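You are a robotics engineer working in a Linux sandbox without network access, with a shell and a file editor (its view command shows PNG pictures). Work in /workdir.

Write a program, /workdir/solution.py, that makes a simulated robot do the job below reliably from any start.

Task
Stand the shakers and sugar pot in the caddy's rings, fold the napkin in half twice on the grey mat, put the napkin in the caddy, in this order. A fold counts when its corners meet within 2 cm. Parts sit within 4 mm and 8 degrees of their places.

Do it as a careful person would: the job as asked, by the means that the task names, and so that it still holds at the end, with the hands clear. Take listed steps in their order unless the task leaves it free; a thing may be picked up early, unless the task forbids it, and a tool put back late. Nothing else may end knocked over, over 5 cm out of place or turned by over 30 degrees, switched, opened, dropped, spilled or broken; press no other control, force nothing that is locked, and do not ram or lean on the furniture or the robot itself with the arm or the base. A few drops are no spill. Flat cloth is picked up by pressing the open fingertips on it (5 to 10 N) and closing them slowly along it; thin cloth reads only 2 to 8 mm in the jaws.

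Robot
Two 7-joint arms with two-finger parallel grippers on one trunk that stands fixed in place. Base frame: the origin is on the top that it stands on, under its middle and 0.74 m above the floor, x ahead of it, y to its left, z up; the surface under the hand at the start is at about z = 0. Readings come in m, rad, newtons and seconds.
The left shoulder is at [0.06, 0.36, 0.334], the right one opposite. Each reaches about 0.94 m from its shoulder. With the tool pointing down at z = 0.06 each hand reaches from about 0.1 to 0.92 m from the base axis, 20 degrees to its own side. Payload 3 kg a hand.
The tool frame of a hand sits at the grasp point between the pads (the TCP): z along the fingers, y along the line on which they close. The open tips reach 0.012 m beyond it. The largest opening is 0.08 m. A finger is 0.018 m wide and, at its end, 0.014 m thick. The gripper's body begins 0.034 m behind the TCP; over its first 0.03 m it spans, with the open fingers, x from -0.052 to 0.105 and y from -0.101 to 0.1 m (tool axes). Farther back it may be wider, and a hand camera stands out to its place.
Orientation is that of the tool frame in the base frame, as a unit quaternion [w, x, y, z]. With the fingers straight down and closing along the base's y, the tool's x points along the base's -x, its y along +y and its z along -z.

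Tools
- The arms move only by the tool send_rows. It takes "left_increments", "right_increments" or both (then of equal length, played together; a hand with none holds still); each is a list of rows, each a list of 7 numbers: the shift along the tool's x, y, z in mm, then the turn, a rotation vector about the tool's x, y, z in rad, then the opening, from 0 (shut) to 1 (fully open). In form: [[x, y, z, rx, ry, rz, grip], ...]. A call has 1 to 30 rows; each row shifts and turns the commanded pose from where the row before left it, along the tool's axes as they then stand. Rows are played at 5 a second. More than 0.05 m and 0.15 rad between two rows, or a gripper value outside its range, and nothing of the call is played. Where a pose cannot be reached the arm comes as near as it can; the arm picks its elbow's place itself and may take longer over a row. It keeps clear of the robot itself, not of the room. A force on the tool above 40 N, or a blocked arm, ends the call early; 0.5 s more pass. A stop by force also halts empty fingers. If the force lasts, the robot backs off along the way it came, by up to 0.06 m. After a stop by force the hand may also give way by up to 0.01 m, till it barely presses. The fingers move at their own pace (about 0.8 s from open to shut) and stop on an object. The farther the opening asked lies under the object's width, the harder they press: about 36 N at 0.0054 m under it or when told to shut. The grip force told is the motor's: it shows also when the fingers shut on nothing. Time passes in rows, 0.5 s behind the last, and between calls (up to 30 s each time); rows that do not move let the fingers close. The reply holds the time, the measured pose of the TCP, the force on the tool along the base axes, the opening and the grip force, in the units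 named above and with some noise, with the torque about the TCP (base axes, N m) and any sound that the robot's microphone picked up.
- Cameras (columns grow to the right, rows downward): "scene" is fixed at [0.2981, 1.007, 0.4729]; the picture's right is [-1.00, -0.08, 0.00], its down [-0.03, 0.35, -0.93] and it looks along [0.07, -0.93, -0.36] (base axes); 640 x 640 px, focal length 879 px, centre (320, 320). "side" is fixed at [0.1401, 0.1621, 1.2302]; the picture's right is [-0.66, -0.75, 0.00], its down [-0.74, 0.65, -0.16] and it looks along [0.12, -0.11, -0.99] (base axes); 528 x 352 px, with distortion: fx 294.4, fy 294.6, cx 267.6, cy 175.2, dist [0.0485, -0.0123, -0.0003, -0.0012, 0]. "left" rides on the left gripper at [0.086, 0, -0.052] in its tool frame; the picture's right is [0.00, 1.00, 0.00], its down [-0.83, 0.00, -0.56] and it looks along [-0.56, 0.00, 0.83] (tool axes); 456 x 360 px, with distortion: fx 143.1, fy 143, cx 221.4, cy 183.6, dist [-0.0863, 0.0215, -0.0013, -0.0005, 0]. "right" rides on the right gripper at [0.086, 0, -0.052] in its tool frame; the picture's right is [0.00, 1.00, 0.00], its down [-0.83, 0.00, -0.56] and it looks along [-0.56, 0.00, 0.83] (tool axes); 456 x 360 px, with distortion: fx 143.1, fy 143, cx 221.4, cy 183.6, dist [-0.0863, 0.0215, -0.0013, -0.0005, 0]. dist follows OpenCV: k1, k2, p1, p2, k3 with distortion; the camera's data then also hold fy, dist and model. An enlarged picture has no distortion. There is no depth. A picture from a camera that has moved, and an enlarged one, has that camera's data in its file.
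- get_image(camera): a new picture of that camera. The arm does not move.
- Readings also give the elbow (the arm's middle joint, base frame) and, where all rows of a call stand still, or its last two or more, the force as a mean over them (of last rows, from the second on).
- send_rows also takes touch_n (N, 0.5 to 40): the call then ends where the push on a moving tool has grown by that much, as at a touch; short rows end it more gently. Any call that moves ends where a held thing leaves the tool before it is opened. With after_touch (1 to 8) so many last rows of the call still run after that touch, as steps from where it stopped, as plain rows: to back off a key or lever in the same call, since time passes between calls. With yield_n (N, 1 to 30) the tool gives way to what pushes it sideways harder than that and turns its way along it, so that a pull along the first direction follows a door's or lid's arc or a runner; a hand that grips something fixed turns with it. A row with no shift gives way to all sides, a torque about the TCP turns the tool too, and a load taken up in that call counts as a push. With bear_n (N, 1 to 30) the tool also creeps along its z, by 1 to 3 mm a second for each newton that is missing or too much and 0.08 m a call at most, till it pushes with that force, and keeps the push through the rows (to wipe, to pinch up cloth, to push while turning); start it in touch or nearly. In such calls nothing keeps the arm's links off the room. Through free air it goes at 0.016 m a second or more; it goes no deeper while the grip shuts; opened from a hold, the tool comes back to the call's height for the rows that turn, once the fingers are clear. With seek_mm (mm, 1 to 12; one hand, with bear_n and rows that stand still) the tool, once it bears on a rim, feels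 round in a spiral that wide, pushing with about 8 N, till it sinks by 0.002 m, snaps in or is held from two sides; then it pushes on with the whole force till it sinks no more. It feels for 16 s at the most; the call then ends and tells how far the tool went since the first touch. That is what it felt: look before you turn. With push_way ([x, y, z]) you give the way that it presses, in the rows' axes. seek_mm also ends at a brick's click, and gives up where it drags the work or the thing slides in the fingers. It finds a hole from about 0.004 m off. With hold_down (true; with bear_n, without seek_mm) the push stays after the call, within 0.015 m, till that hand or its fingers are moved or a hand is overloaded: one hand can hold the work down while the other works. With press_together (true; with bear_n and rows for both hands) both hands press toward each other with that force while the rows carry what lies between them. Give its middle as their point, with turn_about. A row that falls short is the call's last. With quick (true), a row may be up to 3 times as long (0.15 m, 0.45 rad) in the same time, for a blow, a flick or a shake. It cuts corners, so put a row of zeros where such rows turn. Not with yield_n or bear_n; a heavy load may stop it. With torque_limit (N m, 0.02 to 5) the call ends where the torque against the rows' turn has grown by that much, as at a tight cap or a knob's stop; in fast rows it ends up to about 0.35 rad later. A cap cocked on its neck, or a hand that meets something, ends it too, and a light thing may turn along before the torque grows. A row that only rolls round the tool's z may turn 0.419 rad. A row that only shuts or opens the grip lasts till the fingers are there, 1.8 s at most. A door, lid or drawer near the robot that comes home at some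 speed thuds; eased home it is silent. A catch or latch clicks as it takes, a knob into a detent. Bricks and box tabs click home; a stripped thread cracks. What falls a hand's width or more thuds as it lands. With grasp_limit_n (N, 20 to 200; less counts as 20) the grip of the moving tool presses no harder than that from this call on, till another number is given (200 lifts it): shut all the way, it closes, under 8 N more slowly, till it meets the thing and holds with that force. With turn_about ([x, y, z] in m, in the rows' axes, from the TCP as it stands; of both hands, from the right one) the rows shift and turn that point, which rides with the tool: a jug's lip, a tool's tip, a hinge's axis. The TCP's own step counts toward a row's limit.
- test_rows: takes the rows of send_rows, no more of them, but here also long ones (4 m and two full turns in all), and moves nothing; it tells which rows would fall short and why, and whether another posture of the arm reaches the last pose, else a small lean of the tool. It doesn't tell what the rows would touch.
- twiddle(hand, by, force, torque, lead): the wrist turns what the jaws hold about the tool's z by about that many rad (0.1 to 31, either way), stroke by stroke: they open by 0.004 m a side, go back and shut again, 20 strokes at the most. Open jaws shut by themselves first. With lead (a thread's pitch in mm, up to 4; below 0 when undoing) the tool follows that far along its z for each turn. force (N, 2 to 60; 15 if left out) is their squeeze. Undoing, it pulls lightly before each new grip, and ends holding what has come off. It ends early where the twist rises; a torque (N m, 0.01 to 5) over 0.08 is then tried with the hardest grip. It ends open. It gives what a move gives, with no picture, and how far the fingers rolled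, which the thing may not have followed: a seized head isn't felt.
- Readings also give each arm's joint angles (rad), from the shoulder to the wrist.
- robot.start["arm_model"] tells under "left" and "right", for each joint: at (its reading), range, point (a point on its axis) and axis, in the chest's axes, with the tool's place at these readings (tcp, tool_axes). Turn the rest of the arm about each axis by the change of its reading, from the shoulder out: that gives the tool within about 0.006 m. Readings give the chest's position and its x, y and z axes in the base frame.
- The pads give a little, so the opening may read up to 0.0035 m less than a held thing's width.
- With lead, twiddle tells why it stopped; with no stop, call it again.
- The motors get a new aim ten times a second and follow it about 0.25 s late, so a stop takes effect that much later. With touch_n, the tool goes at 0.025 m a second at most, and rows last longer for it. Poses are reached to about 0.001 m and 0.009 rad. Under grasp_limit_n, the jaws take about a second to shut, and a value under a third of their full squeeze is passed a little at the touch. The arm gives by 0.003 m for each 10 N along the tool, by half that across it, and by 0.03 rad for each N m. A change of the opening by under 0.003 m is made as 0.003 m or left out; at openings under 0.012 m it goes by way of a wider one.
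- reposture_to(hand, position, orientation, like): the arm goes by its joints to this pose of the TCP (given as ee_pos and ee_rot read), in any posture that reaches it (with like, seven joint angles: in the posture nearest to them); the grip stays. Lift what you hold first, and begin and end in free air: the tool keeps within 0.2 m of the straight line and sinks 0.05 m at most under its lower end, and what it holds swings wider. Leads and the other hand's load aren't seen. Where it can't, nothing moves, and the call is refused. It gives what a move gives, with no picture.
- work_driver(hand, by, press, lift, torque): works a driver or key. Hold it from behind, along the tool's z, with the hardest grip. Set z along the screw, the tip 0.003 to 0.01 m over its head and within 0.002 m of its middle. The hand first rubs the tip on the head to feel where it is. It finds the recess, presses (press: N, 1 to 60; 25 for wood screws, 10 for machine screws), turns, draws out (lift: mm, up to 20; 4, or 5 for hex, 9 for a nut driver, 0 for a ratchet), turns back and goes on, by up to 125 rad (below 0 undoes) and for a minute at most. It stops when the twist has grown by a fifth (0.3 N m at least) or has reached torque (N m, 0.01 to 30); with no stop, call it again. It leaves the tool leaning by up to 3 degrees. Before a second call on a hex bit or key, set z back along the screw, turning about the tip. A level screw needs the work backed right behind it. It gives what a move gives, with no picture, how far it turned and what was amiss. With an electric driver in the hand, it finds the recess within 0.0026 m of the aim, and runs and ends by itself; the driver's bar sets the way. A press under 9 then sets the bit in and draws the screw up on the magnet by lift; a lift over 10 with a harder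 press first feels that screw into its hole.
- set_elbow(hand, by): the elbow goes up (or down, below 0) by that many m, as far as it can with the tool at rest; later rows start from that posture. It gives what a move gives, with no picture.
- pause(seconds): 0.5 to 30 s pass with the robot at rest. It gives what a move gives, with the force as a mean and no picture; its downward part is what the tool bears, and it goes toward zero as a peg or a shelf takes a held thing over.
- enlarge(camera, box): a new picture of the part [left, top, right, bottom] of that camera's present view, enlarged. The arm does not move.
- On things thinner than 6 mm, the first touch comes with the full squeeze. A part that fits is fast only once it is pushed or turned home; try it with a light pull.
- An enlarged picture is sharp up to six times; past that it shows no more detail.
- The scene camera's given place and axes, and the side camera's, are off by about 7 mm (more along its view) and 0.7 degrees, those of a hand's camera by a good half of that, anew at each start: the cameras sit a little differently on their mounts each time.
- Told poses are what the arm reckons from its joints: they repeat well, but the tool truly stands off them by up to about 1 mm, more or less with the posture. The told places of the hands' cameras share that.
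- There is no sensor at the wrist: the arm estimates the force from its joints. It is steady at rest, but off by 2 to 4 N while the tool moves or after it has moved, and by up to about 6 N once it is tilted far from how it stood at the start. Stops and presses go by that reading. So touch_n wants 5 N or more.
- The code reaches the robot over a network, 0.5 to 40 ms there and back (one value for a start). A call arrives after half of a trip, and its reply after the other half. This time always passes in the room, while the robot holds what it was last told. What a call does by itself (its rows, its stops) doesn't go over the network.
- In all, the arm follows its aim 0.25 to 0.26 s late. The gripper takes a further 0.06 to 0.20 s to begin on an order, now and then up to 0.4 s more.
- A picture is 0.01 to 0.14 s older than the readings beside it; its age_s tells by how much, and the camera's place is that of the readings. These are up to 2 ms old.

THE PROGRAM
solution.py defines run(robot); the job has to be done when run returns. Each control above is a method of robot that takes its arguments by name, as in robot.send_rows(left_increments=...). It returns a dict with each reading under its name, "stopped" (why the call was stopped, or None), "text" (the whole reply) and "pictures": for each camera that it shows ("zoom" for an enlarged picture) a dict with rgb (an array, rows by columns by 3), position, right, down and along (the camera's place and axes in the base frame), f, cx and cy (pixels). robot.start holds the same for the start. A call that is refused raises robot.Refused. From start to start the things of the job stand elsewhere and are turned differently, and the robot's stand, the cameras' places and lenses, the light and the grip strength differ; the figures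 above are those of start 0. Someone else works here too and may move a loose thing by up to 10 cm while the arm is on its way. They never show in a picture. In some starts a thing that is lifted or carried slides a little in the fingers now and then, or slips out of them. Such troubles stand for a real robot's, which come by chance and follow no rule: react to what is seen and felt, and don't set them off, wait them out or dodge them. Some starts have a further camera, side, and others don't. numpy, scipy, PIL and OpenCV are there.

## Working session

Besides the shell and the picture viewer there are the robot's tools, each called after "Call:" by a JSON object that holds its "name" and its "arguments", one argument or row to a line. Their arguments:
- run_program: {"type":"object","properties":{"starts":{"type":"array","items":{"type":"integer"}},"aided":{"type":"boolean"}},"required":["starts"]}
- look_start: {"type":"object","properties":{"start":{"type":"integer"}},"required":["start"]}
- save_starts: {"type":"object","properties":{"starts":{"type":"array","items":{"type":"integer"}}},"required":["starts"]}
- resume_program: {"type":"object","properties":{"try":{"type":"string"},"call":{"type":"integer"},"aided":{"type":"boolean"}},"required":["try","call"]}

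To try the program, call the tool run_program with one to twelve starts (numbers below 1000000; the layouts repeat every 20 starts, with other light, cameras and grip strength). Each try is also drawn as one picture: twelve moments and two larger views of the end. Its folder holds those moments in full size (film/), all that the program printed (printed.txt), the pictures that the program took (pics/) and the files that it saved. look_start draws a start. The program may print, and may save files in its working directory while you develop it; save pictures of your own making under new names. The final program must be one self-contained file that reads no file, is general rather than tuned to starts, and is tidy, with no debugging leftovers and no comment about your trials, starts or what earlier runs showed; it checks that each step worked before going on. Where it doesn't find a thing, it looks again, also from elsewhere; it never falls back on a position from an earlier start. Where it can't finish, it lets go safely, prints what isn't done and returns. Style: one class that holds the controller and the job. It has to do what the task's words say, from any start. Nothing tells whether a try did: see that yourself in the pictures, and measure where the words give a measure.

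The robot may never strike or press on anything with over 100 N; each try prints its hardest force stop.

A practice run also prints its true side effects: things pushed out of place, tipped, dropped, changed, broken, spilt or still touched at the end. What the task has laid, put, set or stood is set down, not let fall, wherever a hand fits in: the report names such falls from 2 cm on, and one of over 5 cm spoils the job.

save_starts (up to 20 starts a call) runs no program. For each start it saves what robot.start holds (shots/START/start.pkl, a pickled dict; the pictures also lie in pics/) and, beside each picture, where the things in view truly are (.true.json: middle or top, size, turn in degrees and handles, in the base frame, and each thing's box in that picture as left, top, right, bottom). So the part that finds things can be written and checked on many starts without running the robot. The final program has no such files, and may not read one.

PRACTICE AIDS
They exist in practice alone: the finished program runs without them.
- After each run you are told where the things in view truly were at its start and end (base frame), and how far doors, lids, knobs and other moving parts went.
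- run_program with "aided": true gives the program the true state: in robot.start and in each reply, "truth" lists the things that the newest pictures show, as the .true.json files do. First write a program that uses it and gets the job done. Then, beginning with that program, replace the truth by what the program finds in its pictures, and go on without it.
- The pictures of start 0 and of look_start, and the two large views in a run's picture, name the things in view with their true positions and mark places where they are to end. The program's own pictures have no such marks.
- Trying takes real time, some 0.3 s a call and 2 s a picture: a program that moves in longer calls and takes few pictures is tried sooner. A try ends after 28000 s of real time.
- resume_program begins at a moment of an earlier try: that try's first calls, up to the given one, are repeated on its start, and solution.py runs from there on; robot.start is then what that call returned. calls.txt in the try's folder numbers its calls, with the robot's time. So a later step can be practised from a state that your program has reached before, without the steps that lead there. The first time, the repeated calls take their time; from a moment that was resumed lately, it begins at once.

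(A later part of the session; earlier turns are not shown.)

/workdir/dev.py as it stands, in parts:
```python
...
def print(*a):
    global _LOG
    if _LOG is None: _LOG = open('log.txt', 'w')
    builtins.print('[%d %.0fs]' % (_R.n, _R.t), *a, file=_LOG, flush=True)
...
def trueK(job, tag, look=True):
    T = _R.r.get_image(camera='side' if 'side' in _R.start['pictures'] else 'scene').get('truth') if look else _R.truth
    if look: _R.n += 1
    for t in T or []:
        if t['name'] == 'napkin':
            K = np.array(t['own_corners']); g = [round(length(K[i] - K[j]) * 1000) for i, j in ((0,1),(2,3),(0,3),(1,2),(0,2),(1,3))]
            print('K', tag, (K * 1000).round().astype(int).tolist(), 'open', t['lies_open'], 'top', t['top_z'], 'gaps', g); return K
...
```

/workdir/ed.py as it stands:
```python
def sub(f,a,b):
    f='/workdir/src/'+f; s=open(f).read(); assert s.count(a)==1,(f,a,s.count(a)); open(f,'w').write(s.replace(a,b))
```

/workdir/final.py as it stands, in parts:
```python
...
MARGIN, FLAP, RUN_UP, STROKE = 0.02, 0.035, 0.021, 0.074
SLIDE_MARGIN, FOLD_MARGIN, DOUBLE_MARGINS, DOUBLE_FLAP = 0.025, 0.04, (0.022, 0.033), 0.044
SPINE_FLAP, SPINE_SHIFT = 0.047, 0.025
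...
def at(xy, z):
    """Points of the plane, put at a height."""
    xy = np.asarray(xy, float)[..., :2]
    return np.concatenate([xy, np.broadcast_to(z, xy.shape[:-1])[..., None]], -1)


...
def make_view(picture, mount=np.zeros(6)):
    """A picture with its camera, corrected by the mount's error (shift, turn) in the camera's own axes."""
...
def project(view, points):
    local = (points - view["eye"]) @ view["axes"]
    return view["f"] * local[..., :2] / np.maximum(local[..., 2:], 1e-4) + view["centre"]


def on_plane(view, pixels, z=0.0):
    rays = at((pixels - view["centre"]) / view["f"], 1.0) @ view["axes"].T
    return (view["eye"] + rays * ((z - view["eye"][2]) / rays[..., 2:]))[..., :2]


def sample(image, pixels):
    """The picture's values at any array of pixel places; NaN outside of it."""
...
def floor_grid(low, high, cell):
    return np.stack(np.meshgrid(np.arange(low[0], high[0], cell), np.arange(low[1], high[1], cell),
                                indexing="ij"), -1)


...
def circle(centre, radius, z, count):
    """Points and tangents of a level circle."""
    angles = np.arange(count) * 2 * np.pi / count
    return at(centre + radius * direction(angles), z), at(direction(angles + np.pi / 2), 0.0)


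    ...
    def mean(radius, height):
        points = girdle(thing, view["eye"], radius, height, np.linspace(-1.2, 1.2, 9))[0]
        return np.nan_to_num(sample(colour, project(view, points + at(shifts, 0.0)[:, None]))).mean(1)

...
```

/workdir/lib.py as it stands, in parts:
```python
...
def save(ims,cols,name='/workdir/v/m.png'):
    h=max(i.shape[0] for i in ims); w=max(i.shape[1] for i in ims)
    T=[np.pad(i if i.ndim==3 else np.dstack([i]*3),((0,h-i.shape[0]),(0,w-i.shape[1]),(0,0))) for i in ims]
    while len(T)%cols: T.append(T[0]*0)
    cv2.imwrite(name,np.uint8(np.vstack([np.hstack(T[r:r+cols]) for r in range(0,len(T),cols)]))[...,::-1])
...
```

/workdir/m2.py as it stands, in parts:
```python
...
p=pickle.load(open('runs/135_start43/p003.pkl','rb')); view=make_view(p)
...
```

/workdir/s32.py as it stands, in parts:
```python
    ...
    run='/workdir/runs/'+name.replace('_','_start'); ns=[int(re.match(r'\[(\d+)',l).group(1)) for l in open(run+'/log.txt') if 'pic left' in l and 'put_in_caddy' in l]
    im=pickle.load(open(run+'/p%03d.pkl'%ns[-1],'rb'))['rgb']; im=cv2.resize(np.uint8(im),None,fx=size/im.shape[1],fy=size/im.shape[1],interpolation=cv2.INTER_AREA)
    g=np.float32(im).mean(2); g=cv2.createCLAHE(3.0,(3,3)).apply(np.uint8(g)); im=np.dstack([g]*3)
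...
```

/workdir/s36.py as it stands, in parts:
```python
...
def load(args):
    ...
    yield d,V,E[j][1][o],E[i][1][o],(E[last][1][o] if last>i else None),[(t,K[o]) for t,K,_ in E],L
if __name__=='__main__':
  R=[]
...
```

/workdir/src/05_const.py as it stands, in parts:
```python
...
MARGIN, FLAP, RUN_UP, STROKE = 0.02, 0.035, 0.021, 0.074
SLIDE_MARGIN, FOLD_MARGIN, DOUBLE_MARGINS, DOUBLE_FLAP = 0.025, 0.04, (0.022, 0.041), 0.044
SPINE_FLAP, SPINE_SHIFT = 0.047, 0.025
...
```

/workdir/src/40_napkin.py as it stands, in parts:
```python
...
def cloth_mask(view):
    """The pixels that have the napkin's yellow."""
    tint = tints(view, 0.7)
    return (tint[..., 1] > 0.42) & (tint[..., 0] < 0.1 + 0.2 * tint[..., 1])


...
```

Call:
{"name": "run_program", "arguments": {
  "starts": [40,41,42,43,44,45,46,47,48,49,50,51],
  "aided": true
}}

```text
start 40: the program ran to its end; ended at 349 s after 173 calls; force stops 0; side effects: none; picture: runs/146_start40/film.png
truly, at the start (base frame, m): shaker middle [0.137, 0.21, 0.037], turned 102.0 degrees; shaker middle [0.464, 0.287, 0.037], turned 108.0 degrees; sugar pot middle [0.249, 0.316, 0.037], turned 91.0 degrees; napkin middle [0.276, 0.108, 0.014], its own corners [[0.219, 0.187, 0.001], [0.19, 0.031, 0.001], [0.351, 0.022, 0.001], [0.353, 0.205, 0.001]], 30% lying open; grey mat top [0.4, -0.285, 0.0], turned 90.0 degrees; caddy top [0.575, 0.125, 0.005], turned 90.0 degrees; caddy middle [0.544, 0.125, 0.013], turned 90.0 degrees
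truly, at the end (base frame, m): shaker middle [0.137, 0.21, 0.037], turned 102.0 degrees; shaker middle [0.464, 0.287, 0.037], turned 108.0 degrees; sugar pot middle [0.249, 0.316, 0.037], turned 91.0 degrees; napkin middle [0.576, 0.112, 0.01], its own corners [[0.503, 0.021, 0.006], [0.519, 0.017, 0.006], [0.514, 0.021, 0.011], [0.511, 0.015, 0.01]], 26% lying open; grey mat top [0.4, -0.285, 0.0], turned 90.0 degrees; caddy top [0.575, 0.125, 0.005], turned 90.0 degrees; caddy middle [0.544, 0.125, 0.013], turned 90.0 degrees

start 41: the program ran to its end; ended at 338 s after 172 calls; force stops 0; side effects: none; picture: runs/146_start41/film.png
truly, at the start (base frame, m): shaker middle [0.232, 0.28, 0.037], turned 112.0 degrees; shaker middle [0.421, 0.312, 0.037], turned 122.0 degrees; sugar pot middle [0.34, 0.346, 0.037], turned 117.0 degrees; napkin middle [0.276, 0.108, 0.014], its own corners [[0.219, 0.187, 0.001], [0.19, 0.031, 0.001], [0.351, 0.022, 0.001], [0.353, 0.205, 0.001]], 30% lying open; grey mat top [0.4, -0.285, 0.0], turned 90.0 degrees; caddy top [0.575, 0.125, 0.005], turned 90.0 degrees; caddy middle [0.544, 0.125, 0.013], turned 90.0 degrees
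truly, at the end (base frame, m): shaker middle [0.232, 0.28, 0.037], turned 112.0 degrees; shaker middle [0.421, 0.312, 0.037], turned 122.0 degrees; sugar pot middle [0.34, 0.346, 0.037], turned 117.0 degrees; napkin middle [0.566, 0.13, 0.01], its own corners [[0.481, 0.042, 0.007], [0.496, 0.041, 0.006], [0.485, 0.053, 0.016], [0.484, 0.055, 0.01]], 25% lying open; grey mat top [0.4, -0.285, 0.0], turned 90.0 degrees; caddy top [0.575, 0.125, 0.005], turned 90.0 degrees; caddy middle [0.544, 0.125, 0.013], turned 90.0 degrees

start 42: the program ran to its end; ended at 354 s after 173 calls; force stops 0; side effects: none; picture: runs/146_start42/film.png
truly, at the start (base frame, m): shaker middle [0.093, 0.122, 0.037], turned 121.0 degrees; shaker middle [0.362, 0.236, 0.037], turned 91.0 degrees; sugar pot middle [0.284, 0.255, 0.037], turned 125.0 degrees; napkin middle [0.276, 0.108, 0.014], its own corners [[0.219, 0.187, 0.001], [0.19, 0.031, 0.001], [0.351, 0.022, 0.001], [0.353, 0.205, 0.001]], 30% lying open; grey mat top [0.4, -0.285, 0.0], turned 90.0 degrees; caddy top [0.575, 0.125, 0.005], turned 90.0 degrees; caddy middle [0.544, 0.125, 0.013], turned 90.0 degrees
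truly, at the end (base frame, m): shaker middle [0.093, 0.122, 0.037], turned 121.0 degrees; shaker middle [0.362, 0.236, 0.037], turned 91.0 degrees; sugar pot middle [0.284, 0.255, 0.037], turned 125.0 degrees; napkin middle [0.552, 0.117, 0.014], its own corners [[0.481, 0.038, 0.006], [0.496, 0.039, 0.006], [0.543, 0.072, 0.023], [0.485, 0.024, 0.006]], 23% lying open; grey mat top [0.4, -0.285, 0.0], turned 90.0 degrees; caddy top [0.575, 0.125, 0.005], turned 90.0 degrees; caddy middle [0.544, 0.125, 0.013], turned 90.0 degrees

start 43: the program ran to its end; ended at 379 s after 179 calls; force stops 0; side effects: none; picture: runs/146_start43/film.png
truly, at the start (base frame, m): shaker middle [0.132, 0.166, 0.037], turned 78.0 degrees; shaker middle [0.346, 0.255, 0.037], turned 122.0 degrees; sugar pot middle [0.369, 0.358, 0.037], turned 122.0 degrees; napkin middle [0.276, 0.108, 0.014], its own corners [[0.219, 0.187, 0.001], [0.19, 0.031, 0.001], [0.351, 0.022, 0.001], [0.353, 0.205, 0.001]], 30% lying open; grey mat top [0.4, -0.285, 0.0], turned 90.0 degrees; caddy top [0.575, 0.125, 0.005], turned 90.0 degrees; caddy middle [0.544, 0.125, 0.013], turned 90.0 degrees
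truly, at the end (base frame, m): shaker middle [0.132, 0.166, 0.037], turned 78.0 degrees; shaker middle [0.346, 0.255, 0.037], turned 122.0 degrees; sugar pot middle [0.369, 0.358, 0.037], turned 122.0 degrees; napkin middle [0.571, 0.125, 0.011], its own corners [[0.48, 0.039, 0.006], [0.49, 0.049, 0.006], [0.602, 0.191, 0.03], [0.487, 0.028, 0.006]], 26% lying open; grey mat top [0.4, -0.285, 0.0], turned 90.0 degrees; caddy top [0.575, 0.125, 0.005], turned 90.0 degrees; caddy middle [0.544, 0.125, 0.013], turned 90.0 degrees

start 44: the program ran to its end; ended at 317 s after 164 calls; force stops 0; side effects: none; picture: runs/146_start44/film.png
truly, at the start (base frame, m): shaker middle [0.144, 0.21, 0.037], turned 123.0 degrees; shaker middle [0.272, 0.238, 0.037], turned 83.0 degrees; sugar pot middle [0.324, 0.335, 0.037], turned 128.0 degrees; napkin middle [0.276, 0.108, 0.014], its own corners [[0.219, 0.187, 0.001], [0.19, 0.031, 0.001], [0.351, 0.022, 0.001], [0.353, 0.205, 0.001]], 30% lying open; grey mat top [0.4, -0.285, 0.0], turned 90.0 degrees; caddy top [0.575, 0.125, 0.005], turned 90.0 degrees; caddy middle [0.544, 0.125, 0.013], turned 90.0 degrees
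truly, at the end (base frame, m): shaker middle [0.144, 0.21, 0.037], turned 123.0 degrees; shaker middle [0.272, 0.238, 0.037], turned 83.0 degrees; sugar pot middle [0.324, 0.335, 0.037], turned 128.0 degrees; napkin middle [0.573, 0.12, 0.012], its own corners [[0.488, 0.044, 0.006], [0.506, 0.032, 0.006], [0.505, 0.025, 0.017], [0.493, 0.055, 0.007]], 25% lying open; grey mat top [0.4, -0.285, 0.0], turned 90.0 degrees; caddy top [0.575, 0.125, 0.005], turned 90.0 degrees; caddy middle [0.544, 0.125, 0.013], turned 90.0 degrees

start 45: the program ran to its end; ended at 322 s after 164 calls; force stops 0; side effects: none; picture: runs/146_start45/film.png
truly, at the start (base frame, m): shaker middle [0.239, 0.242, 0.037], turned 112.0 degrees; shaker middle [0.349, 0.246, 0.037], turned 105.0 degrees; sugar pot middle [0.331, 0.344, 0.037], turned 70.0 degrees; napkin middle [0.276, 0.108, 0.014], its own corners [[0.219, 0.187, 0.001], [0.19, 0.031, 0.001], [0.351, 0.022, 0.001], [0.353, 0.205, 0.001]], 30% lying open; grey mat top [0.4, -0.285, 0.0], turned 90.0 degrees; caddy top [0.575, 0.125, 0.005], turned 90.0 degrees; caddy middle [0.544, 0.125, 0.013], turned 90.0 degrees
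truly, at the end (base frame, m): shaker middle [0.239, 0.242, 0.037], turned 112.0 degrees; shaker middle [0.349, 0.246, 0.037], turned 105.0 degrees; sugar pot middle [0.331, 0.344, 0.037], turned 70.0 degrees; napkin middle [0.568, 0.127, 0.011], its own corners [[0.487, 0.048, 0.006], [0.503, 0.043, 0.006], [0.491, 0.044, 0.018], [0.486, 0.045, 0.006]], 24% lying open; grey mat top [0.4, -0.285, 0.0], turned 90.0 degrees; caddy top [0.575, 0.125, 0.005], turned 90.0 degrees; caddy middle [0.544, 0.125, 0.013], turned 90.0 degrees

start 46: the program ran to its end; ended at 340 s after 172 calls; force stops 0; side effects: none; picture: runs/146_start46/film.png
truly, at the start (base frame, m): shaker middle [0.125, 0.162, 0.037], turned 93.0 degrees; shaker middle [0.314, 0.233, 0.037], turned 103.0 degrees; sugar pot middle [0.402, 0.348, 0.037], turned 111.0 degrees; napkin middle [0.276, 0.108, 0.014], its own corners [[0.219, 0.187, 0.001], [0.19, 0.031, 0.001], [0.351, 0.022, 0.001], [0.353, 0.205, 0.001]], 30% lying open; grey mat top [0.4, -0.285, 0.0], turned 90.0 degrees; caddy top [0.575, 0.125, 0.005], turned 90.0 degrees; caddy middle [0.544, 0.125, 0.013], turned 90.0 degrees
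truly, at the end (base frame, m): shaker middle [0.125, 0.162, 0.037], turned 93.0 degrees; shaker middle [0.314, 0.233, 0.037], turned 103.0 degrees; sugar pot middle [0.402, 0.348, 0.037], turned 111.0 degrees; napkin middle [0.576, 0.123, 0.011], its own corners [[0.5, 0.03, 0.006], [0.524, 0.052, 0.006], [0.534, 0.035, 0.019], [0.482, 0.031, 0.011]], 27% lying open; grey mat top [0.4, -0.285, 0.0], turned 90.0 degrees; caddy top [0.575, 0.125, 0.005], turned 90.0 degrees; caddy middle [0.544, 0.125, 0.013], turned 90.0 degrees

start 47: the program ran to its end; ended at 331 s after 172 calls; force stops 0; side effects: none; picture: runs/146_start47/film.png
truly, at the start (base frame, m): shaker middle [0.125, 0.198, 0.037], turned 65.0 degrees; shaker middle [0.417, 0.291, 0.037], turned 123.0 degrees; sugar pot middle [0.284, 0.267, 0.037], turned 100.0 degrees; napkin middle [0.276, 0.108, 0.014], its own corners [[0.219, 0.187, 0.001], [0.19, 0.031, 0.001], [0.351, 0.022, 0.001], [0.353, 0.205, 0.001]], 30% lying open; grey mat top [0.4, -0.285, 0.0], turned 90.0 degrees; caddy top [0.575, 0.125, 0.005], turned 90.0 degrees; caddy middle [0.544, 0.125, 0.013], turned 90.0 degrees
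truly, at the end (base frame, m): shaker middle [0.125, 0.198, 0.037], turned 65.0 degrees; shaker middle [0.417, 0.291, 0.037], turned 123.0 degrees; sugar pot middle [0.284, 0.267, 0.037], turned 100.0 degrees; napkin middle [0.578, 0.117, 0.01], its own corners [[0.509, 0.025, 0.007], [0.52, 0.025, 0.006], [0.515, 0.018, 0.013], [0.515, 0.021, 0.007]], 25% lying open; grey mat top [0.4, -0.285, 0.0], turned 90.0 degrees; caddy top [0.575, 0.125, 0.005], turned 90.0 degrees; caddy middle [0.544, 0.125, 0.013], turned 90.0 degrees

start 48: the program ran to its end; ended at 343 s after 174 calls; force stops 0; side effects: none; picture: runs/146_start48/film.png
truly, at the start (base frame, m): shaker middle [0.129, 0.158, 0.037], turned 82.0 degrees; shaker middle [0.293, 0.255, 0.037], turned 126.0 degrees; sugar pot middle [0.411, 0.356, 0.037], turned 107.0 degrees; napkin middle [0.276, 0.108, 0.014], its own corners [[0.219, 0.187, 0.001], [0.19, 0.031, 0.001], [0.351, 0.022, 0.001], [0.353, 0.205, 0.001]], 30% lying open; grey mat top [0.4, -0.285, 0.0], turned 90.0 degrees; caddy top [0.575, 0.125, 0.005], turned 90.0 degrees; caddy middle [0.544, 0.125, 0.013], turned 90.0 degrees
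truly, at the end (base frame, m): shaker middle [0.129, 0.158, 0.037], turned 82.0 degrees; shaker middle [0.293, 0.255, 0.037], turned 126.0 degrees; sugar pot middle [0.411, 0.356, 0.037], turned 107.0 degrees; napkin middle [0.585, 0.121, 0.011], its own corners [[0.514, 0.025, 0.006], [0.527, 0.027, 0.006], [0.52, 0.027, 0.011], [0.518, 0.029, 0.007]], 23% lying open; grey mat top [0.4, -0.285, 0.0], turned 90.0 degrees; caddy top [0.575, 0.125, 0.005], turned 90.0 degrees; caddy middle [0.544, 0.125, 0.013], turned 90.0 degrees

start 49: the program ran to its end; ended at 337 s after 173 calls; force stops 0; side effects: none; picture: runs/146_start49/film.png
truly, at the start (base frame, m): shaker middle [0.17, 0.244, 0.037], turned 77.0 degrees; shaker middle [0.234, 0.257, 0.037], turned 87.0 degrees; sugar pot middle [0.266, 0.326, 0.037], turned 115.0 degrees; napkin middle [0.276, 0.108, 0.014], its own corners [[0.219, 0.187, 0.001], [0.19, 0.031, 0.001], [0.351, 0.022, 0.001], [0.353, 0.205, 0.001]], 30% lying open; grey mat top [0.4, -0.285, 0.0], turned 90.0 degrees; caddy top [0.575, 0.125, 0.005], turned 90.0 degrees; caddy middle [0.544, 0.125, 0.013], turned 90.0 degrees
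truly, at the end (base frame, m): shaker middle [0.17, 0.244, 0.037], turned 77.0 degrees; shaker middle [0.234, 0.257, 0.037], turned 87.0 degrees; sugar pot middle [0.266, 0.326, 0.037], turned 115.0 degrees; napkin middle [0.571, 0.129, 0.013], its own corners [[0.484, 0.047, 0.006], [0.495, 0.063, 0.006], [0.506, 0.04, 0.014], [0.489, 0.043, 0.008]], 24% lying open; grey mat top [0.4, -0.285, 0.0], turned 90.0 degrees; caddy top [0.575, 0.125, 0.005], turned 90.0 degrees; caddy middle [0.544, 0.125, 0.013], turned 90.0 degrees

start 50: the program ran to its end; ended at 310 s after 164 calls; force stops 0; side effects: none; picture: runs/146_start50/film.png
truly, at the start (base frame, m): shaker middle [0.123, 0.161, 0.037], turned 78.0 degrees; shaker middle [0.362, 0.247, 0.037], turned 99.0 degrees; sugar pot middle [0.377, 0.341, 0.037], turned 104.0 degrees; napkin middle [0.276, 0.108, 0.014], its own corners [[0.219, 0.187, 0.001], [0.19, 0.031, 0.001], [0.351, 0.022, 0.001], [0.353, 0.205, 0.001]], 30% lying open; grey mat top [0.4, -0.285, 0.0], turned 90.0 degrees; caddy top [0.575, 0.125, 0.005], turned 90.0 degrees; caddy middle [0.544, 0.125, 0.013], turned 90.0 degrees
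truly, at the end (base frame, m): shaker middle [0.123, 0.161, 0.037], turned 78.0 degrees; shaker middle [0.362, 0.247, 0.037], turned 99.0 degrees; sugar pot middle [0.377, 0.341, 0.037], turned 104.0 degrees; napkin middle [0.57, 0.126, 0.011], its own corners [[0.489, 0.042, 0.006], [0.503, 0.048, 0.006], [0.495, 0.044, 0.016], [0.491, 0.034, 0.008]], 25% lying open; grey mat top [0.4, -0.285, 0.0], turned 90.0 degrees; caddy top [0.575, 0.125, 0.005], turned 90.0 degrees; caddy middle [0.544, 0.125, 0.013], turned 90.0 degrees

start 51: the program ran to its end; ended at 338 s after 172 calls; force stops 0; side effects: none; picture: runs/146_start51/film.png
truly, at the start (base frame, m): shaker middle [0.244, 0.311, 0.037], turned 69.0 degrees; shaker middle [0.311, 0.247, 0.037], turned 105.0 degrees; sugar pot middle [0.321, 0.332, 0.037], turned 118.0 degrees; napkin middle [0.276, 0.108, 0.014], its own corners [[0.219, 0.187, 0.001], [0.19, 0.031, 0.001], [0.351, 0.022, 0.001], [0.353, 0.205, 0.001]], 30% lying open; grey mat top [0.4, -0.285, 0.0], turned 90.0 degrees; caddy top [0.575, 0.125, 0.005], turned 90.0 degrees; caddy middle [0.544, 0.125, 0.013], turned 90.0 degrees
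truly, at the end (base frame, m): shaker middle [0.244, 0.311, 0.037], turned 69.0 degrees; shaker middle [0.311, 0.247, 0.037], turned 105.0 degrees; sugar pot middle [0.321, 0.332, 0.037], turned 118.0 degrees; napkin middle [0.573, 0.128, 0.011], its own corners [[0.498, 0.037, 0.006], [0.507, 0.044, 0.006], [0.512, 0.037, 0.017], [0.507, 0.033, 0.011]], 25% lying open; grey mat top [0.4, -0.285, 0.0], turned 90.0 degrees; caddy top [0.575, 0.125, 0.005], turned 90.0 degrees; caddy middle [0.544, 0.125, 0.013], turned 90.0 degrees
```

```bash
cd /workdir && cat > s38.py <<'EOF'
# s38.py run: response of the four corners to each nudge
import sys,glob,re,ast,numpy as np
f=lambda v:'%3d,%3d'%tuple(np.round(v[:2]))
sp=lambda K:np.linalg.norm(K[:,None]-K,axis=2).max()
for d in sorted(glob.glob(f'/workdir/runs/{sys.argv[1]}_*'),key=lambda d:(int(d.split('start')[1])%int(sys.argv[2]),d)):
    L=open(d+'/log.txt').read().split('\n'); o=[1,0,3,2]; K0=None; n=None; V=''
    for l in L:
        if '] VAR' in l: V=l.split('VAR')[1]; print(d[14:],V)
        m=re.search(r'K (\w+) (\[\[.*\]\])',l)
        if '] nudge' in l: n=[ast.literal_eval(x) for x in re.findall(r'\[[^\[\]]*\]',l.split('nudge')[1])]
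        if 'Trouble' in l or 'Error' in l: print('    ',l[:150])
        if not m: continue
        t=m.group(1); K=np.array(ast.literal_eval(m.group(2)),float)[o]
        if t=='pressed': P=K
        if t in('let','smoothed') or re.match(r'(mat|tray)\d',t):
            s='   %-8s'%t+' '.join('(%s,%2d)'%(f(K[j]-K[0]),K[j,2]-K[0,2]) for j in (1,2,3))+' %3d'%sp(K)
            if n and t[-1] in '1234': s+='  ask %s F%3.0f |'%(f(np.array(n[0])),n[1][2])+' '.join('%s(%s)'%(a,f(v)) for a,v in zip('ABCD',P-K0))+' | after '+' '.join('(%s)'%f(v) for v in K-P if np.abs(v[:2]).max()>2)
            print(s); K0=K
EOF
python3 s38.py 146 2
```

```text
146_start40  0
   let     ( -8, -9, 1) ( -3,-11, 4) ( 98,130, 6) 174
   smoothed( -9, -9, 1) ( -4,-12, 5) ( 96,132, 4) 175
   mat0    ( -9, -8, 1) ( -4,-12, 5) ( 95,134, 5) 176
   mat1    ( -8, -9, 1) ( -3,-12, 5) ( 98,132, 4) 176  ask -50,-65 F  3 |A(-50,-61) B(-50,-61) C(-49,-61) D(-47,-63) | after ( -1, -3)
   mat2    ( -9, -8, 1) ( -4,-12, 5) (105,127, 4) 176  ask -52,-65 F  3 |A(-53,-52) B(-54,-51) C(-54,-52) D(-46,-59) | after ( -2, -3) ( -2, -3) ( -2, -3)
   tray0   (-15,  4, 0) ( -8,  1, 4) ( -4, 10, 4)  15
   tray1   (-14,  4, 0) ( -4,  0, 5) (  4,  8, 6)  19  ask  10,  0 F  2 |A(  0,  0) B(  1,  0) C(  4, -1) D(  7,  0) | after 
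   tray2   (-16,  4, 0) ( -8, -2, 4) ( -5,  4, 5)  16  ask  -9, -4 F  3 |A(  0,  0) B( -2,  0) C( -4, -2) D( -5, -4) | after ( -4,  0)
146_start42  0
   let     ( -8,-13, 2) (  8,-20, 0) (110,100, 4) 163
   smoothed( -9,-13, 2) (  9,-24, 0) (101,106, 2) 162
   mat0    ( -9,-13, 1) ( 10,-24, 0) (101,106, 2) 162
   mat1    ( -8,-13, 2) (  9,-24, 0) (103,105, 2) 162  ask -60,-48 F  3 |A(-61,-44) B(-60,-44) C(-61,-44) D(-60,-45) | after 
   mat2    ( -9,-12, 2) (  7,-25, 0) (113, 94, 2) 161  ask -60,-47 F -0 |A(-49,-17) B(-51,-16) C(-51,-18) D(-41,-27) | after 
   tray0   (-14, -1, 0) (  2,-11, 0) (108, 93, 3) 154
   tray1   (-14, -2, 0) ( -8,-13, 0) ( 58, 47, 4)  89  ask -62,-42 F  2 |A(  0,  0) B(  0, -1) C(-10, -2) D(-62,-42) | after ( 12, -4)
   tray2   (-15, -1, 0) (-11,-15, 0) ( 47, 33,17)  77  ask -32,-18 F  4 |A(  0, -1) B( -1,  0) C( -3, -3) D(-14,-18) | after (  3,  3)
146_start44  0
   let     ( -5,-10, 1) ( -2, 18, 9) ( 24, -1,21)  36
   smoothed( -5,-10, 1) ( -3, 20, 3) (  8, -4,14)  30
   mat0    ( -5,-10, 1) ( -4, 21, 2) (  7, -4,10)  31
   mat1    ( -5,-10, 1) ( -4, 22, 2) (  7, -4,11)  32  ask  -4,-12 F  6 |A( -4,-10) B( -4,-10) C( -4,-10) D( -5,-10) | after ( -1, -3) ( -1, -3) (  0, -3)
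   mat2    ( -5,-10, 1) ( -4, 22, 2) (  7, -4,11)  32  ask  -4,-12 F  5 |A( -4,-11) B( -4,-12) C( -4,-12) D( -4,-12) | after 
   tray0   (-18, 12, 2) (-15, 40, 1) ( -7, 13,12)  42
   tray1   (-17, 12, 0) (-12, 23, 1) (  1, -7,14)  35  ask   2,-20 F  4 |A(  0,  0) B(  0,  0) C(  2,-15) D(  6,-18) | after 
   tray2   (-18, 12, 0) (-13, 23, 1) ( -1, -7,11)  33  ask  -4, -1 F  4 |A(  0,  0) B( -1,  0) C( -1,  0) D( -2, -1) | after 
146_start46  0
   let     (-23,-22, 0) (-19,-17,16) ( 17,-19,27)  48
   smoothed(-23,-24, 0) (-39,-17,10) ( -7,-28,14)  43
   mat0    (-24,-23, 0) (-39,-17,11) ( -8,-29,15)  43
   mat1    (-25,-23, 0) (-40,-20, 9) ( -6,-29,13)  45  ask  10, 12 F  4 |A( 10, 12) B(  9, 12) C( 10,  9) D( 12, 12) | after 
   mat2    (-24,-23, 0) (-40,-21, 9) ( -7,-30,13)  46  ask  10, 13 F  1 |A( 10, 13) B( 11, 13) C( 13, 12) D(  6, 12) | after ( -4,  0)
   tray0   (-24,-21, 0) (-43,-21, 5) (-11,-22,13)  48
   tray1   (-24,-21, 0) (-42,-21, 5) (  6,-18,12)  48  ask  14, 11 F  2 |A(  0,  0) B(  0,  0) C(  1,  1) D( 24, 13) | after ( -7, -9)
   tray2   (-24,-22, 0) (-42,-21, 5) ( 10,-17,13)  52  ask   5,  9 F  2 |A(  0,  1) B(  0,  0) C(  0,  1) D(  8, 11) | after ( -4, -9)
146_start48  0
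   let     ( -8,-13, 2) ( -4, -6, 2) (121,117, 7) 183
   smoothed( -7,-13, 2) ( -4, -6, 2) (109,118, 5) 175
   mat0    ( -8,-13, 2) ( -5, -7, 2) (109,117, 5) 174
   mat1    ( -7,-13, 2) ( -4, -7, 2) (110,116, 3) 174  ask -56,-62 F  6 |A(-56,-59) B(-55,-59) C(-55,-59) D(-55,-60) | after ( -2, -3) ( -2, -3) ( -2, -3) ( -2, -3)
   mat2    ( -9,-13, 2) ( -5, -7, 2) (117,106, 7) 173  ask -57,-61 F  1 |A(-28,-21) B(-30,-21) C(-29,-21) D(-34,-43) | after ( 13, 12)
   tray0   (-13,  0, 0) ( -8, 10, 1) ( -4, 12, 4)  15
   tray1   (-14, -2, 0) (-10,  3, 1) (-10,  3, 4)  14  ask  -2,-12 F  5 |A(  0, -1) B( -1, -2) C( -3, -7) D( -6, -9) | after 
   tray2   (-13, -2, 0) ( -9,  2, 1) ( -7,  0, 5)  13  ask   3, -4 F  5 |A(  0,  0) B(  1,  0) C(  1, -1) D(  3, -3) | after 
146_start50  0
   let     ( -9,-16, 0) ( -8,-22, 4) (  9,-16,16)  24
   smoothed( -9,-16, 0) ( -8,-23, 2) (  5,-18,14)  24
   mat0    (-10,-16, 0) ( -8,-24, 2) (  3,-19,12)  25
   mat1    (-10,-16, 0) ( -8,-24, 2) (  3,-19,12)  25  ask  -4, 13 F  3 |A( -3, 13) B( -2, 13) C( -3, 13) D( -3, 14) | after 
   mat2    (-10,-15, 0) ( -9,-23, 2) (  2,-18,12)  24  ask  -4, 13 F  3 |A( -3, 12) B( -3, 12) C( -4, 13) D( -3, 13) | after ( -3,  1)
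   tray0   (-14, -6, 0) (-14,-11, 1) ( -7, -6,10)  17
   tray1   (-14, -6, 0) (-10,-17, 0) ( -2,-16, 9)  19  ask   4, -9 F  2 |A(  0,  0) B(  0,  0) C(  4, -6) D(  6, -9) | after 
   tray2   (-14, -6, 0) (-12,-14, 2) ( -8, -4,10)  18  ask  -3, 13 F  1 |A(  0,  0) B(  0,  0) C(  0,  4) D( -2, 13) | after ( -4, -1)
146_start41  1
   let     ( -8, -6, 0) ( -3,  0, 8) ( 16, -4,17)  29
   smoothed( -8, -6, 1) ( -3, -1, 5) (  7, -6,13)  19
   mat0    ( -9, -7, 0) ( -3, -1, 5) (  5, -7,12)  18
   mat1    ( -9, -7, 0) ( -3, -1, 5) (  5, -7,12)  18  ask  -8,  2 F  1 |A(  0,  0) B(  0,  0) C(  0,  0) D(  0,  0) | after 
   mat2    ( -9, -7, 0) ( -3, -1, 5) (  5, -7,12)  18  ask  -8,  2 F  0 |A(  0,  0) B(  0,  0) C(  0,  0) D(  0,  0) | after 
   tray0   (-15,  1, 1) (-12, 14, 4) (-11, 12,10)  19
   tray1   (-15,  1, 1) (-12, 14, 4) (-11, 12,10)  19  ask   4,-12 F -0 |A(  0,  0) B(  0,  0) C(  0,  0) D(  0,  0) | after 
   tray2   (-15,  1, 1) (-12, 14, 4) (-11, 12,10)  19  ask   4,-12 F  1 |A(  0,  0) B(  0,  0) C(  0,  0) D(  0,  0) | after 
146_start43  1
     [122 244s] Trouble: an arm fell short of its aim
   let     ( -3,-18, 0) (  9,-28, 0) ( 90,152,23) 198
   smoothed( -4,-18, 0) (  9,-28, 0) ( 88,150,19) 195
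146_start45  1
   let     (-12, -3, 0) (-15,  2, 0) (  9,  6,22)  32
   smoothed(-12, -3, 0) (-15,  0, 0) ( -2,  3,21)  24
   mat0    (-12, -2, 0) (-15, -2, 0) (-12, -3,10)  15
   mat1    (-12, -2, 0) (-15, -2, 0) (-12, -3,10)  15  ask   8, -5 F  1 |A(  0,  0) B(  0,  0) C(  0,  0) D(  0,  0) | after 
   mat2    (-12, -2, 0) (-15, -2, 0) (-12, -3,10)  15  ask   6,  2 F  1 |A(  0,  0) B(  0,  0) C(  0,  0) D(  0,  0) | after 
   tray0   (-16,  5, 0) (-17,  2, 0) (-12,  1,12)  17
   tray1   (-16,  5, 0) (-17,  2, 0) (-12,  1,12)  17  ask   8, -5 F -0 |A(  0,  0) B(  0,  0) C(  0,  0) D(  0,  0) | after 
   tray2   (-16,  5, 0) (-17,  2, 0) (-12,  1,12)  17  ask   5,  1 F  1 |A(  0,  0) B(  0,  0) C(  0,  0) D(  0,  0) | after 
146_start47  1
   let     (-10, -9, 0) ( -5,-15, 0) ( 13, -5,22)  32
   smoothed(-10, -8, 0) ( -5,-16, 0) (  1,-10,14)  17
   mat0    (-10, -8, 0) ( -5,-16, 0) (  0,-11,14)  17
   mat1    (-10, -8, 0) ( -5,-16, 0) (  0,-11,14)  17  ask  -4,  8 F  2 |A(  0,  0) B(  0,  0) C(  0,  0) D(  0,  0) | after 
   mat2    (-10, -8, 0) ( -5,-16, 0) (  0,-11,14)  17  ask  -4,  8 F  2 |A(  0,  0) B(  0,  0) C(  0,  0) D(  0,  0) | after 
   tray0   (-11,  0, 1) ( -5, -4, 1) ( -4, -7, 9)  12
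   tray1   (-11,  0, 1) ( -5, -4, 1) ( -5, -7, 7)  11  ask  -5, -9 F  2 |A(  0,  0) B(  0,  0) C(  0,  0) D( -1,  0) | after 
   tray2   (-11,  0, 1) ( -5, -4, 1) ( -5, -7, 7)  11  ask   0,  7 F  2 |A(  0,  0) B(  0,  0) C(  0,  0) D(  1,  0) | after 
146_start49  1
   let     ( -9,-22, 0) ( -5,-23, 7) ( 24,-22,21)  39
   smoothed( -9,-22, 0) ( -5,-24, 5) ( 11,-26, 8)  29
   mat0    ( -9,-23, 0) ( -6,-25, 4) ( 11,-27, 8)  30
   mat1    ( -9,-23, 0) ( -6,-25, 4) ( 11,-27, 8)  30  ask  -9, 15 F -2 |A(  0,  0) B(  0,  0) C(  0,  0) D(  0,  0) | after 
   mat2    ( -9,-23, 0) ( -6,-25, 4) ( 11,-27, 8)  30  ask  -9, 15 F -2 |A(  0,  0) B(  0,  0) C(  0,  0) D(  0,  0) | after 
   tray0   (-11,-16, 0) ( -6,-20, 2) ( 11,-23, 8)  26
   tray1   (-11,-16, 0) ( -6,-20, 2) ( 11,-23, 8)  26  ask -10, 14 F -2 |A(  0,  0) B(  0,  0) C(  0,  0) D(  0,  0) | after 
   tray2   (-11,-16, 0) ( -6,-20, 2) ( 11,-23, 8)  26  ask -10, 14 F -2 |A(  0,  0) B(  0,  0) C(  0,  0) D(  0,  0) | after 
146_start51  1
   let     ( -7,-15, 0) (  3,-20,12) ( 25,-14,17)  36
   smoothed( -7,-16, 0) (  1,-22, 8) ( 17,-18,13)  27
   mat0    ( -8,-15, 0) (  0,-22, 8) ( 15,-19,11)  26
   mat1    ( -8,-15, 0) (  0,-22, 8) ( 15,-19,11)  26  ask -13, 12 F -0 |A(  0,  0) B(  0,  0) C(  0,  0) D(  0,  0) | after 
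   mat2    ( -8,-15, 0) (  1,-22, 7) ( 15,-19,11)  26  ask -13, 12 F -2 |A( -1,  1) B( -1,  1) C(  0,  1) D( -1,  1) | after 
   tray0   ( -9, -7, 0) (  0,-11, 5) (  8, -8, 9)  19
   tray1   ( -9, -7, 0) (  0,-11, 5) (  5, -7,11)  17  ask -11,  5 F  0 |A(  0,  0) B(  0,  0) C(  0,  0) D( -3,  1) | after 
   tray2   ( -9, -7, 0) (  0,-11, 5) (  5, -7,11)  17  ask  -9,  4 F -0 |A(  0,  0) B(  0,  0) C(  0,  0) D(  0,  0) | after 
```

```bash
cd /workdir && python3 - <<'EOF'
from ed import sub
sub('05_const.py', '(0.022, 0.041), 0.044', '(0.022, 0.033), 0.044')
EOF
cat > cv.py <<'EOF'
# cv.py: close views of the corner stack (helper + sheet)
import sys,glob,re,ast,pickle,numpy as np,cv2
from PIL import Image
import importlib.util
spec=importlib.util.spec_from_file_location('f','/workdir/final.py'); F=importlib.util.module_from_spec(spec); spec.loader.exec_module(F)
def cases(pat,tag=r'tray\d'):
    for d in sorted(glob.glob('/workdir/runs/'+pat)):
        L=open(d+'/log.txt').read().split('\n')
        for i,l in enumerate(L):
            m=re.search(r'K (%s) (\[\[.*\]\])'%tag,l)
            if m:
                ns=[int(re.match(r'\[(\d+)',x).group(1)) for x in L[:i] if ' pic ' in x][-2:]
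                P=[pickle.load(open(d+'/p%03d.pkl'%n,'rb')) for n in ns]
                K=np.array([t['own_corners'] for t in P[-1]['truth'] if t['name']=='napkin'][0])[[1,0,3,2]]
                yield d[14:].replace('start','')+m.group(1)[-2:],[F.make_view(p,p['mount']) for p in P],K,P
if __name__=='__main__':
    tiles=[]
    for name,V,K,P in cases(sys.argv[1],sys.argv[2]):
        for v in V:
            im=np.ascontiguousarray(v['picture']['rgb']).copy()
            for k,c in zip(K,((255,0,0),(0,255,0),(0,128,255),(255,0,255))): cv2.circle(im,tuple(F.project(v,k).round().astype(int).tolist()),2,c,-1)
            h,w=im.shape[:2]; s=min(h,w); im=cv2.resize(im[(h-s)//2:(h+s)//2,(w-s)//2:(w+s)//2],(320,320),interpolation=cv2.INTER_AREA)
            cv2.putText(im,name,(4,14),0,.45,(255,255,255)); tiles.append(im)
    tiles=tiles[:int(sys.argv[3])]; tiles+=[tiles[0]*0]*(-len(tiles)%4); print(v['rgb'].shape,v['f'])
    Image.fromarray(np.vstack([np.hstack(tiles[i:i+4]) for i in range(0,len(tiles),4)])).save('v/m.png')
EOF
python3 cv.py '146_start4[145679]' tray0 12
```

```text
(360, 456, 3) 264.8
```

View /workdir/v/m.png

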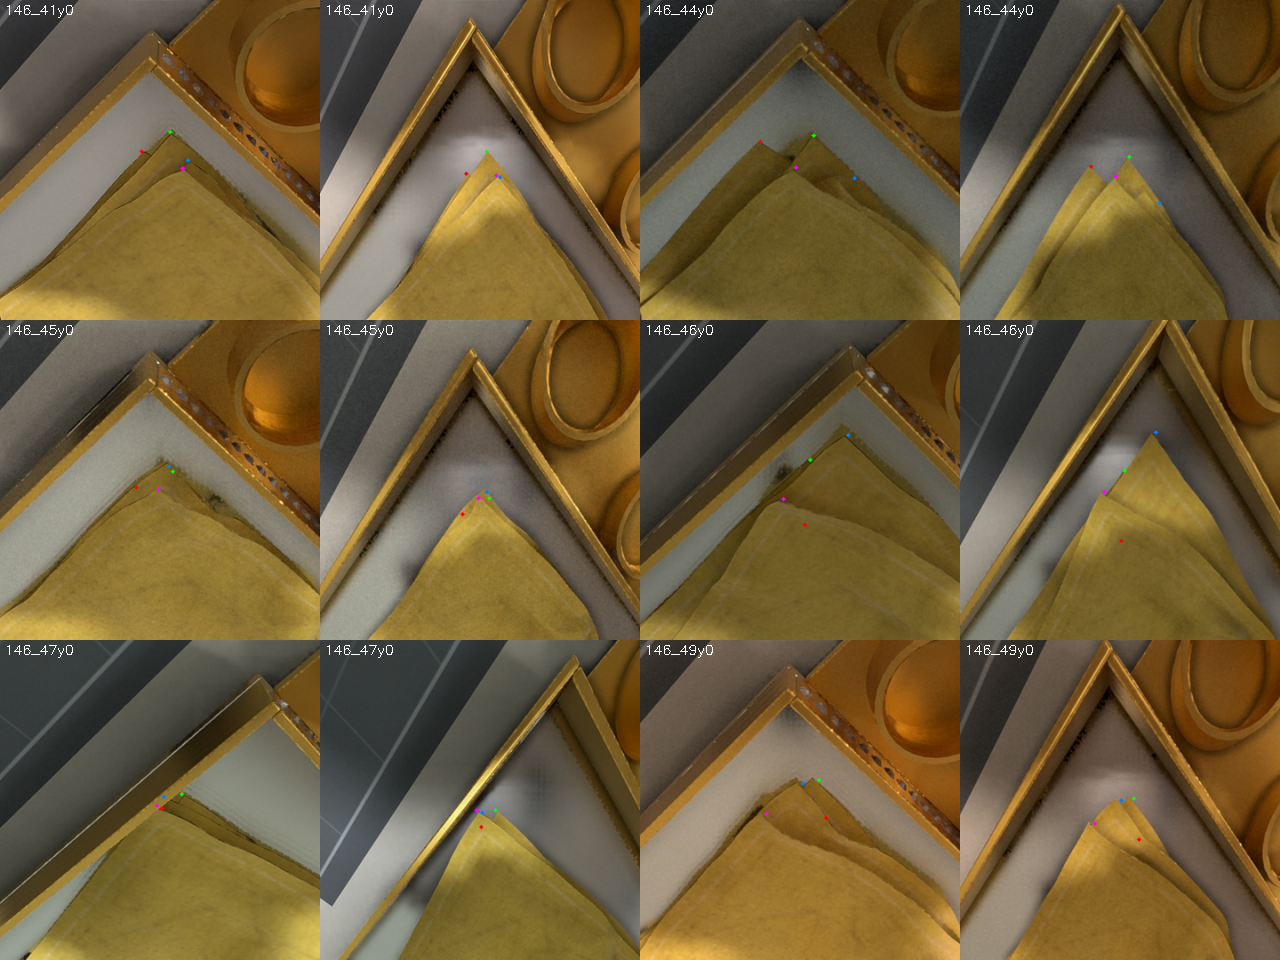

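```bash
cd /workdir && cat > cv2s.py <<'EOF'
import sys,numpy as np,cv2
from PIL import Image
from cv import cases,F
tiles=[]; which=int(sys.argv[3])
for name,V,K,P in cases(sys.argv[1],sys.argv[2]):
    if np.ptp(K[:,0])>0.06: continue
    v=V[which]; c=K[:,:2].min(0)-0.012; g=F.floor_grid(c,c+0.08-1e-6,0.00025)
    im=F.sample(np.log(v['rgb']+6),F.project(v,F.at(g,K[3,2]-0.003)))
    m=F.sample(np.float32(F.cloth_mask(v)),F.project(v,F.at(g,K[3,2]-0.003)))>0.5
    y=np.nan_to_num(im[...,:2].mean(-1)); w=np.float32(m); y=cv2.GaussianBlur(y,(0,0),1.2)
    hp=y-cv2.GaussianBlur(y*w,(0,0),20)/(cv2.GaussianBlur(w,(0,0),20)+1e-3)
    t=np.repeat(np.uint8(np.clip(128+hp*600,0,255))[...,None],3,2); t[~m]=(0,0,90)
    for k,col in zip(K,((255,0,0),(0,255,0),(0,128,255),(255,0,255))):
        p=(F.on_plane(v,F.project(v,k),K[3,2]-0.003)-c)/0.00025; cv2.circle(t,(int(p[1]),int(p[0])),3,col,-1)
    cv2.putText(t,name,(200,310),0,.45,(255,255,0)); tiles.append(t)
tiles=tiles[:16]; tiles+=[tiles[0]*0]*(-len(tiles)%4)
Image.fromarray(np.vstack([np.hstack(tiles[i:i+4]) for i in range(0,len(tiles),4)])).save('v/m.png')
EOF
python3 cv2s.py '146_*' tray0 0; cp v/m.png v/m0.png; python3 cv2s.py '146_*' tray0 1
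```

```text
(no output)
```

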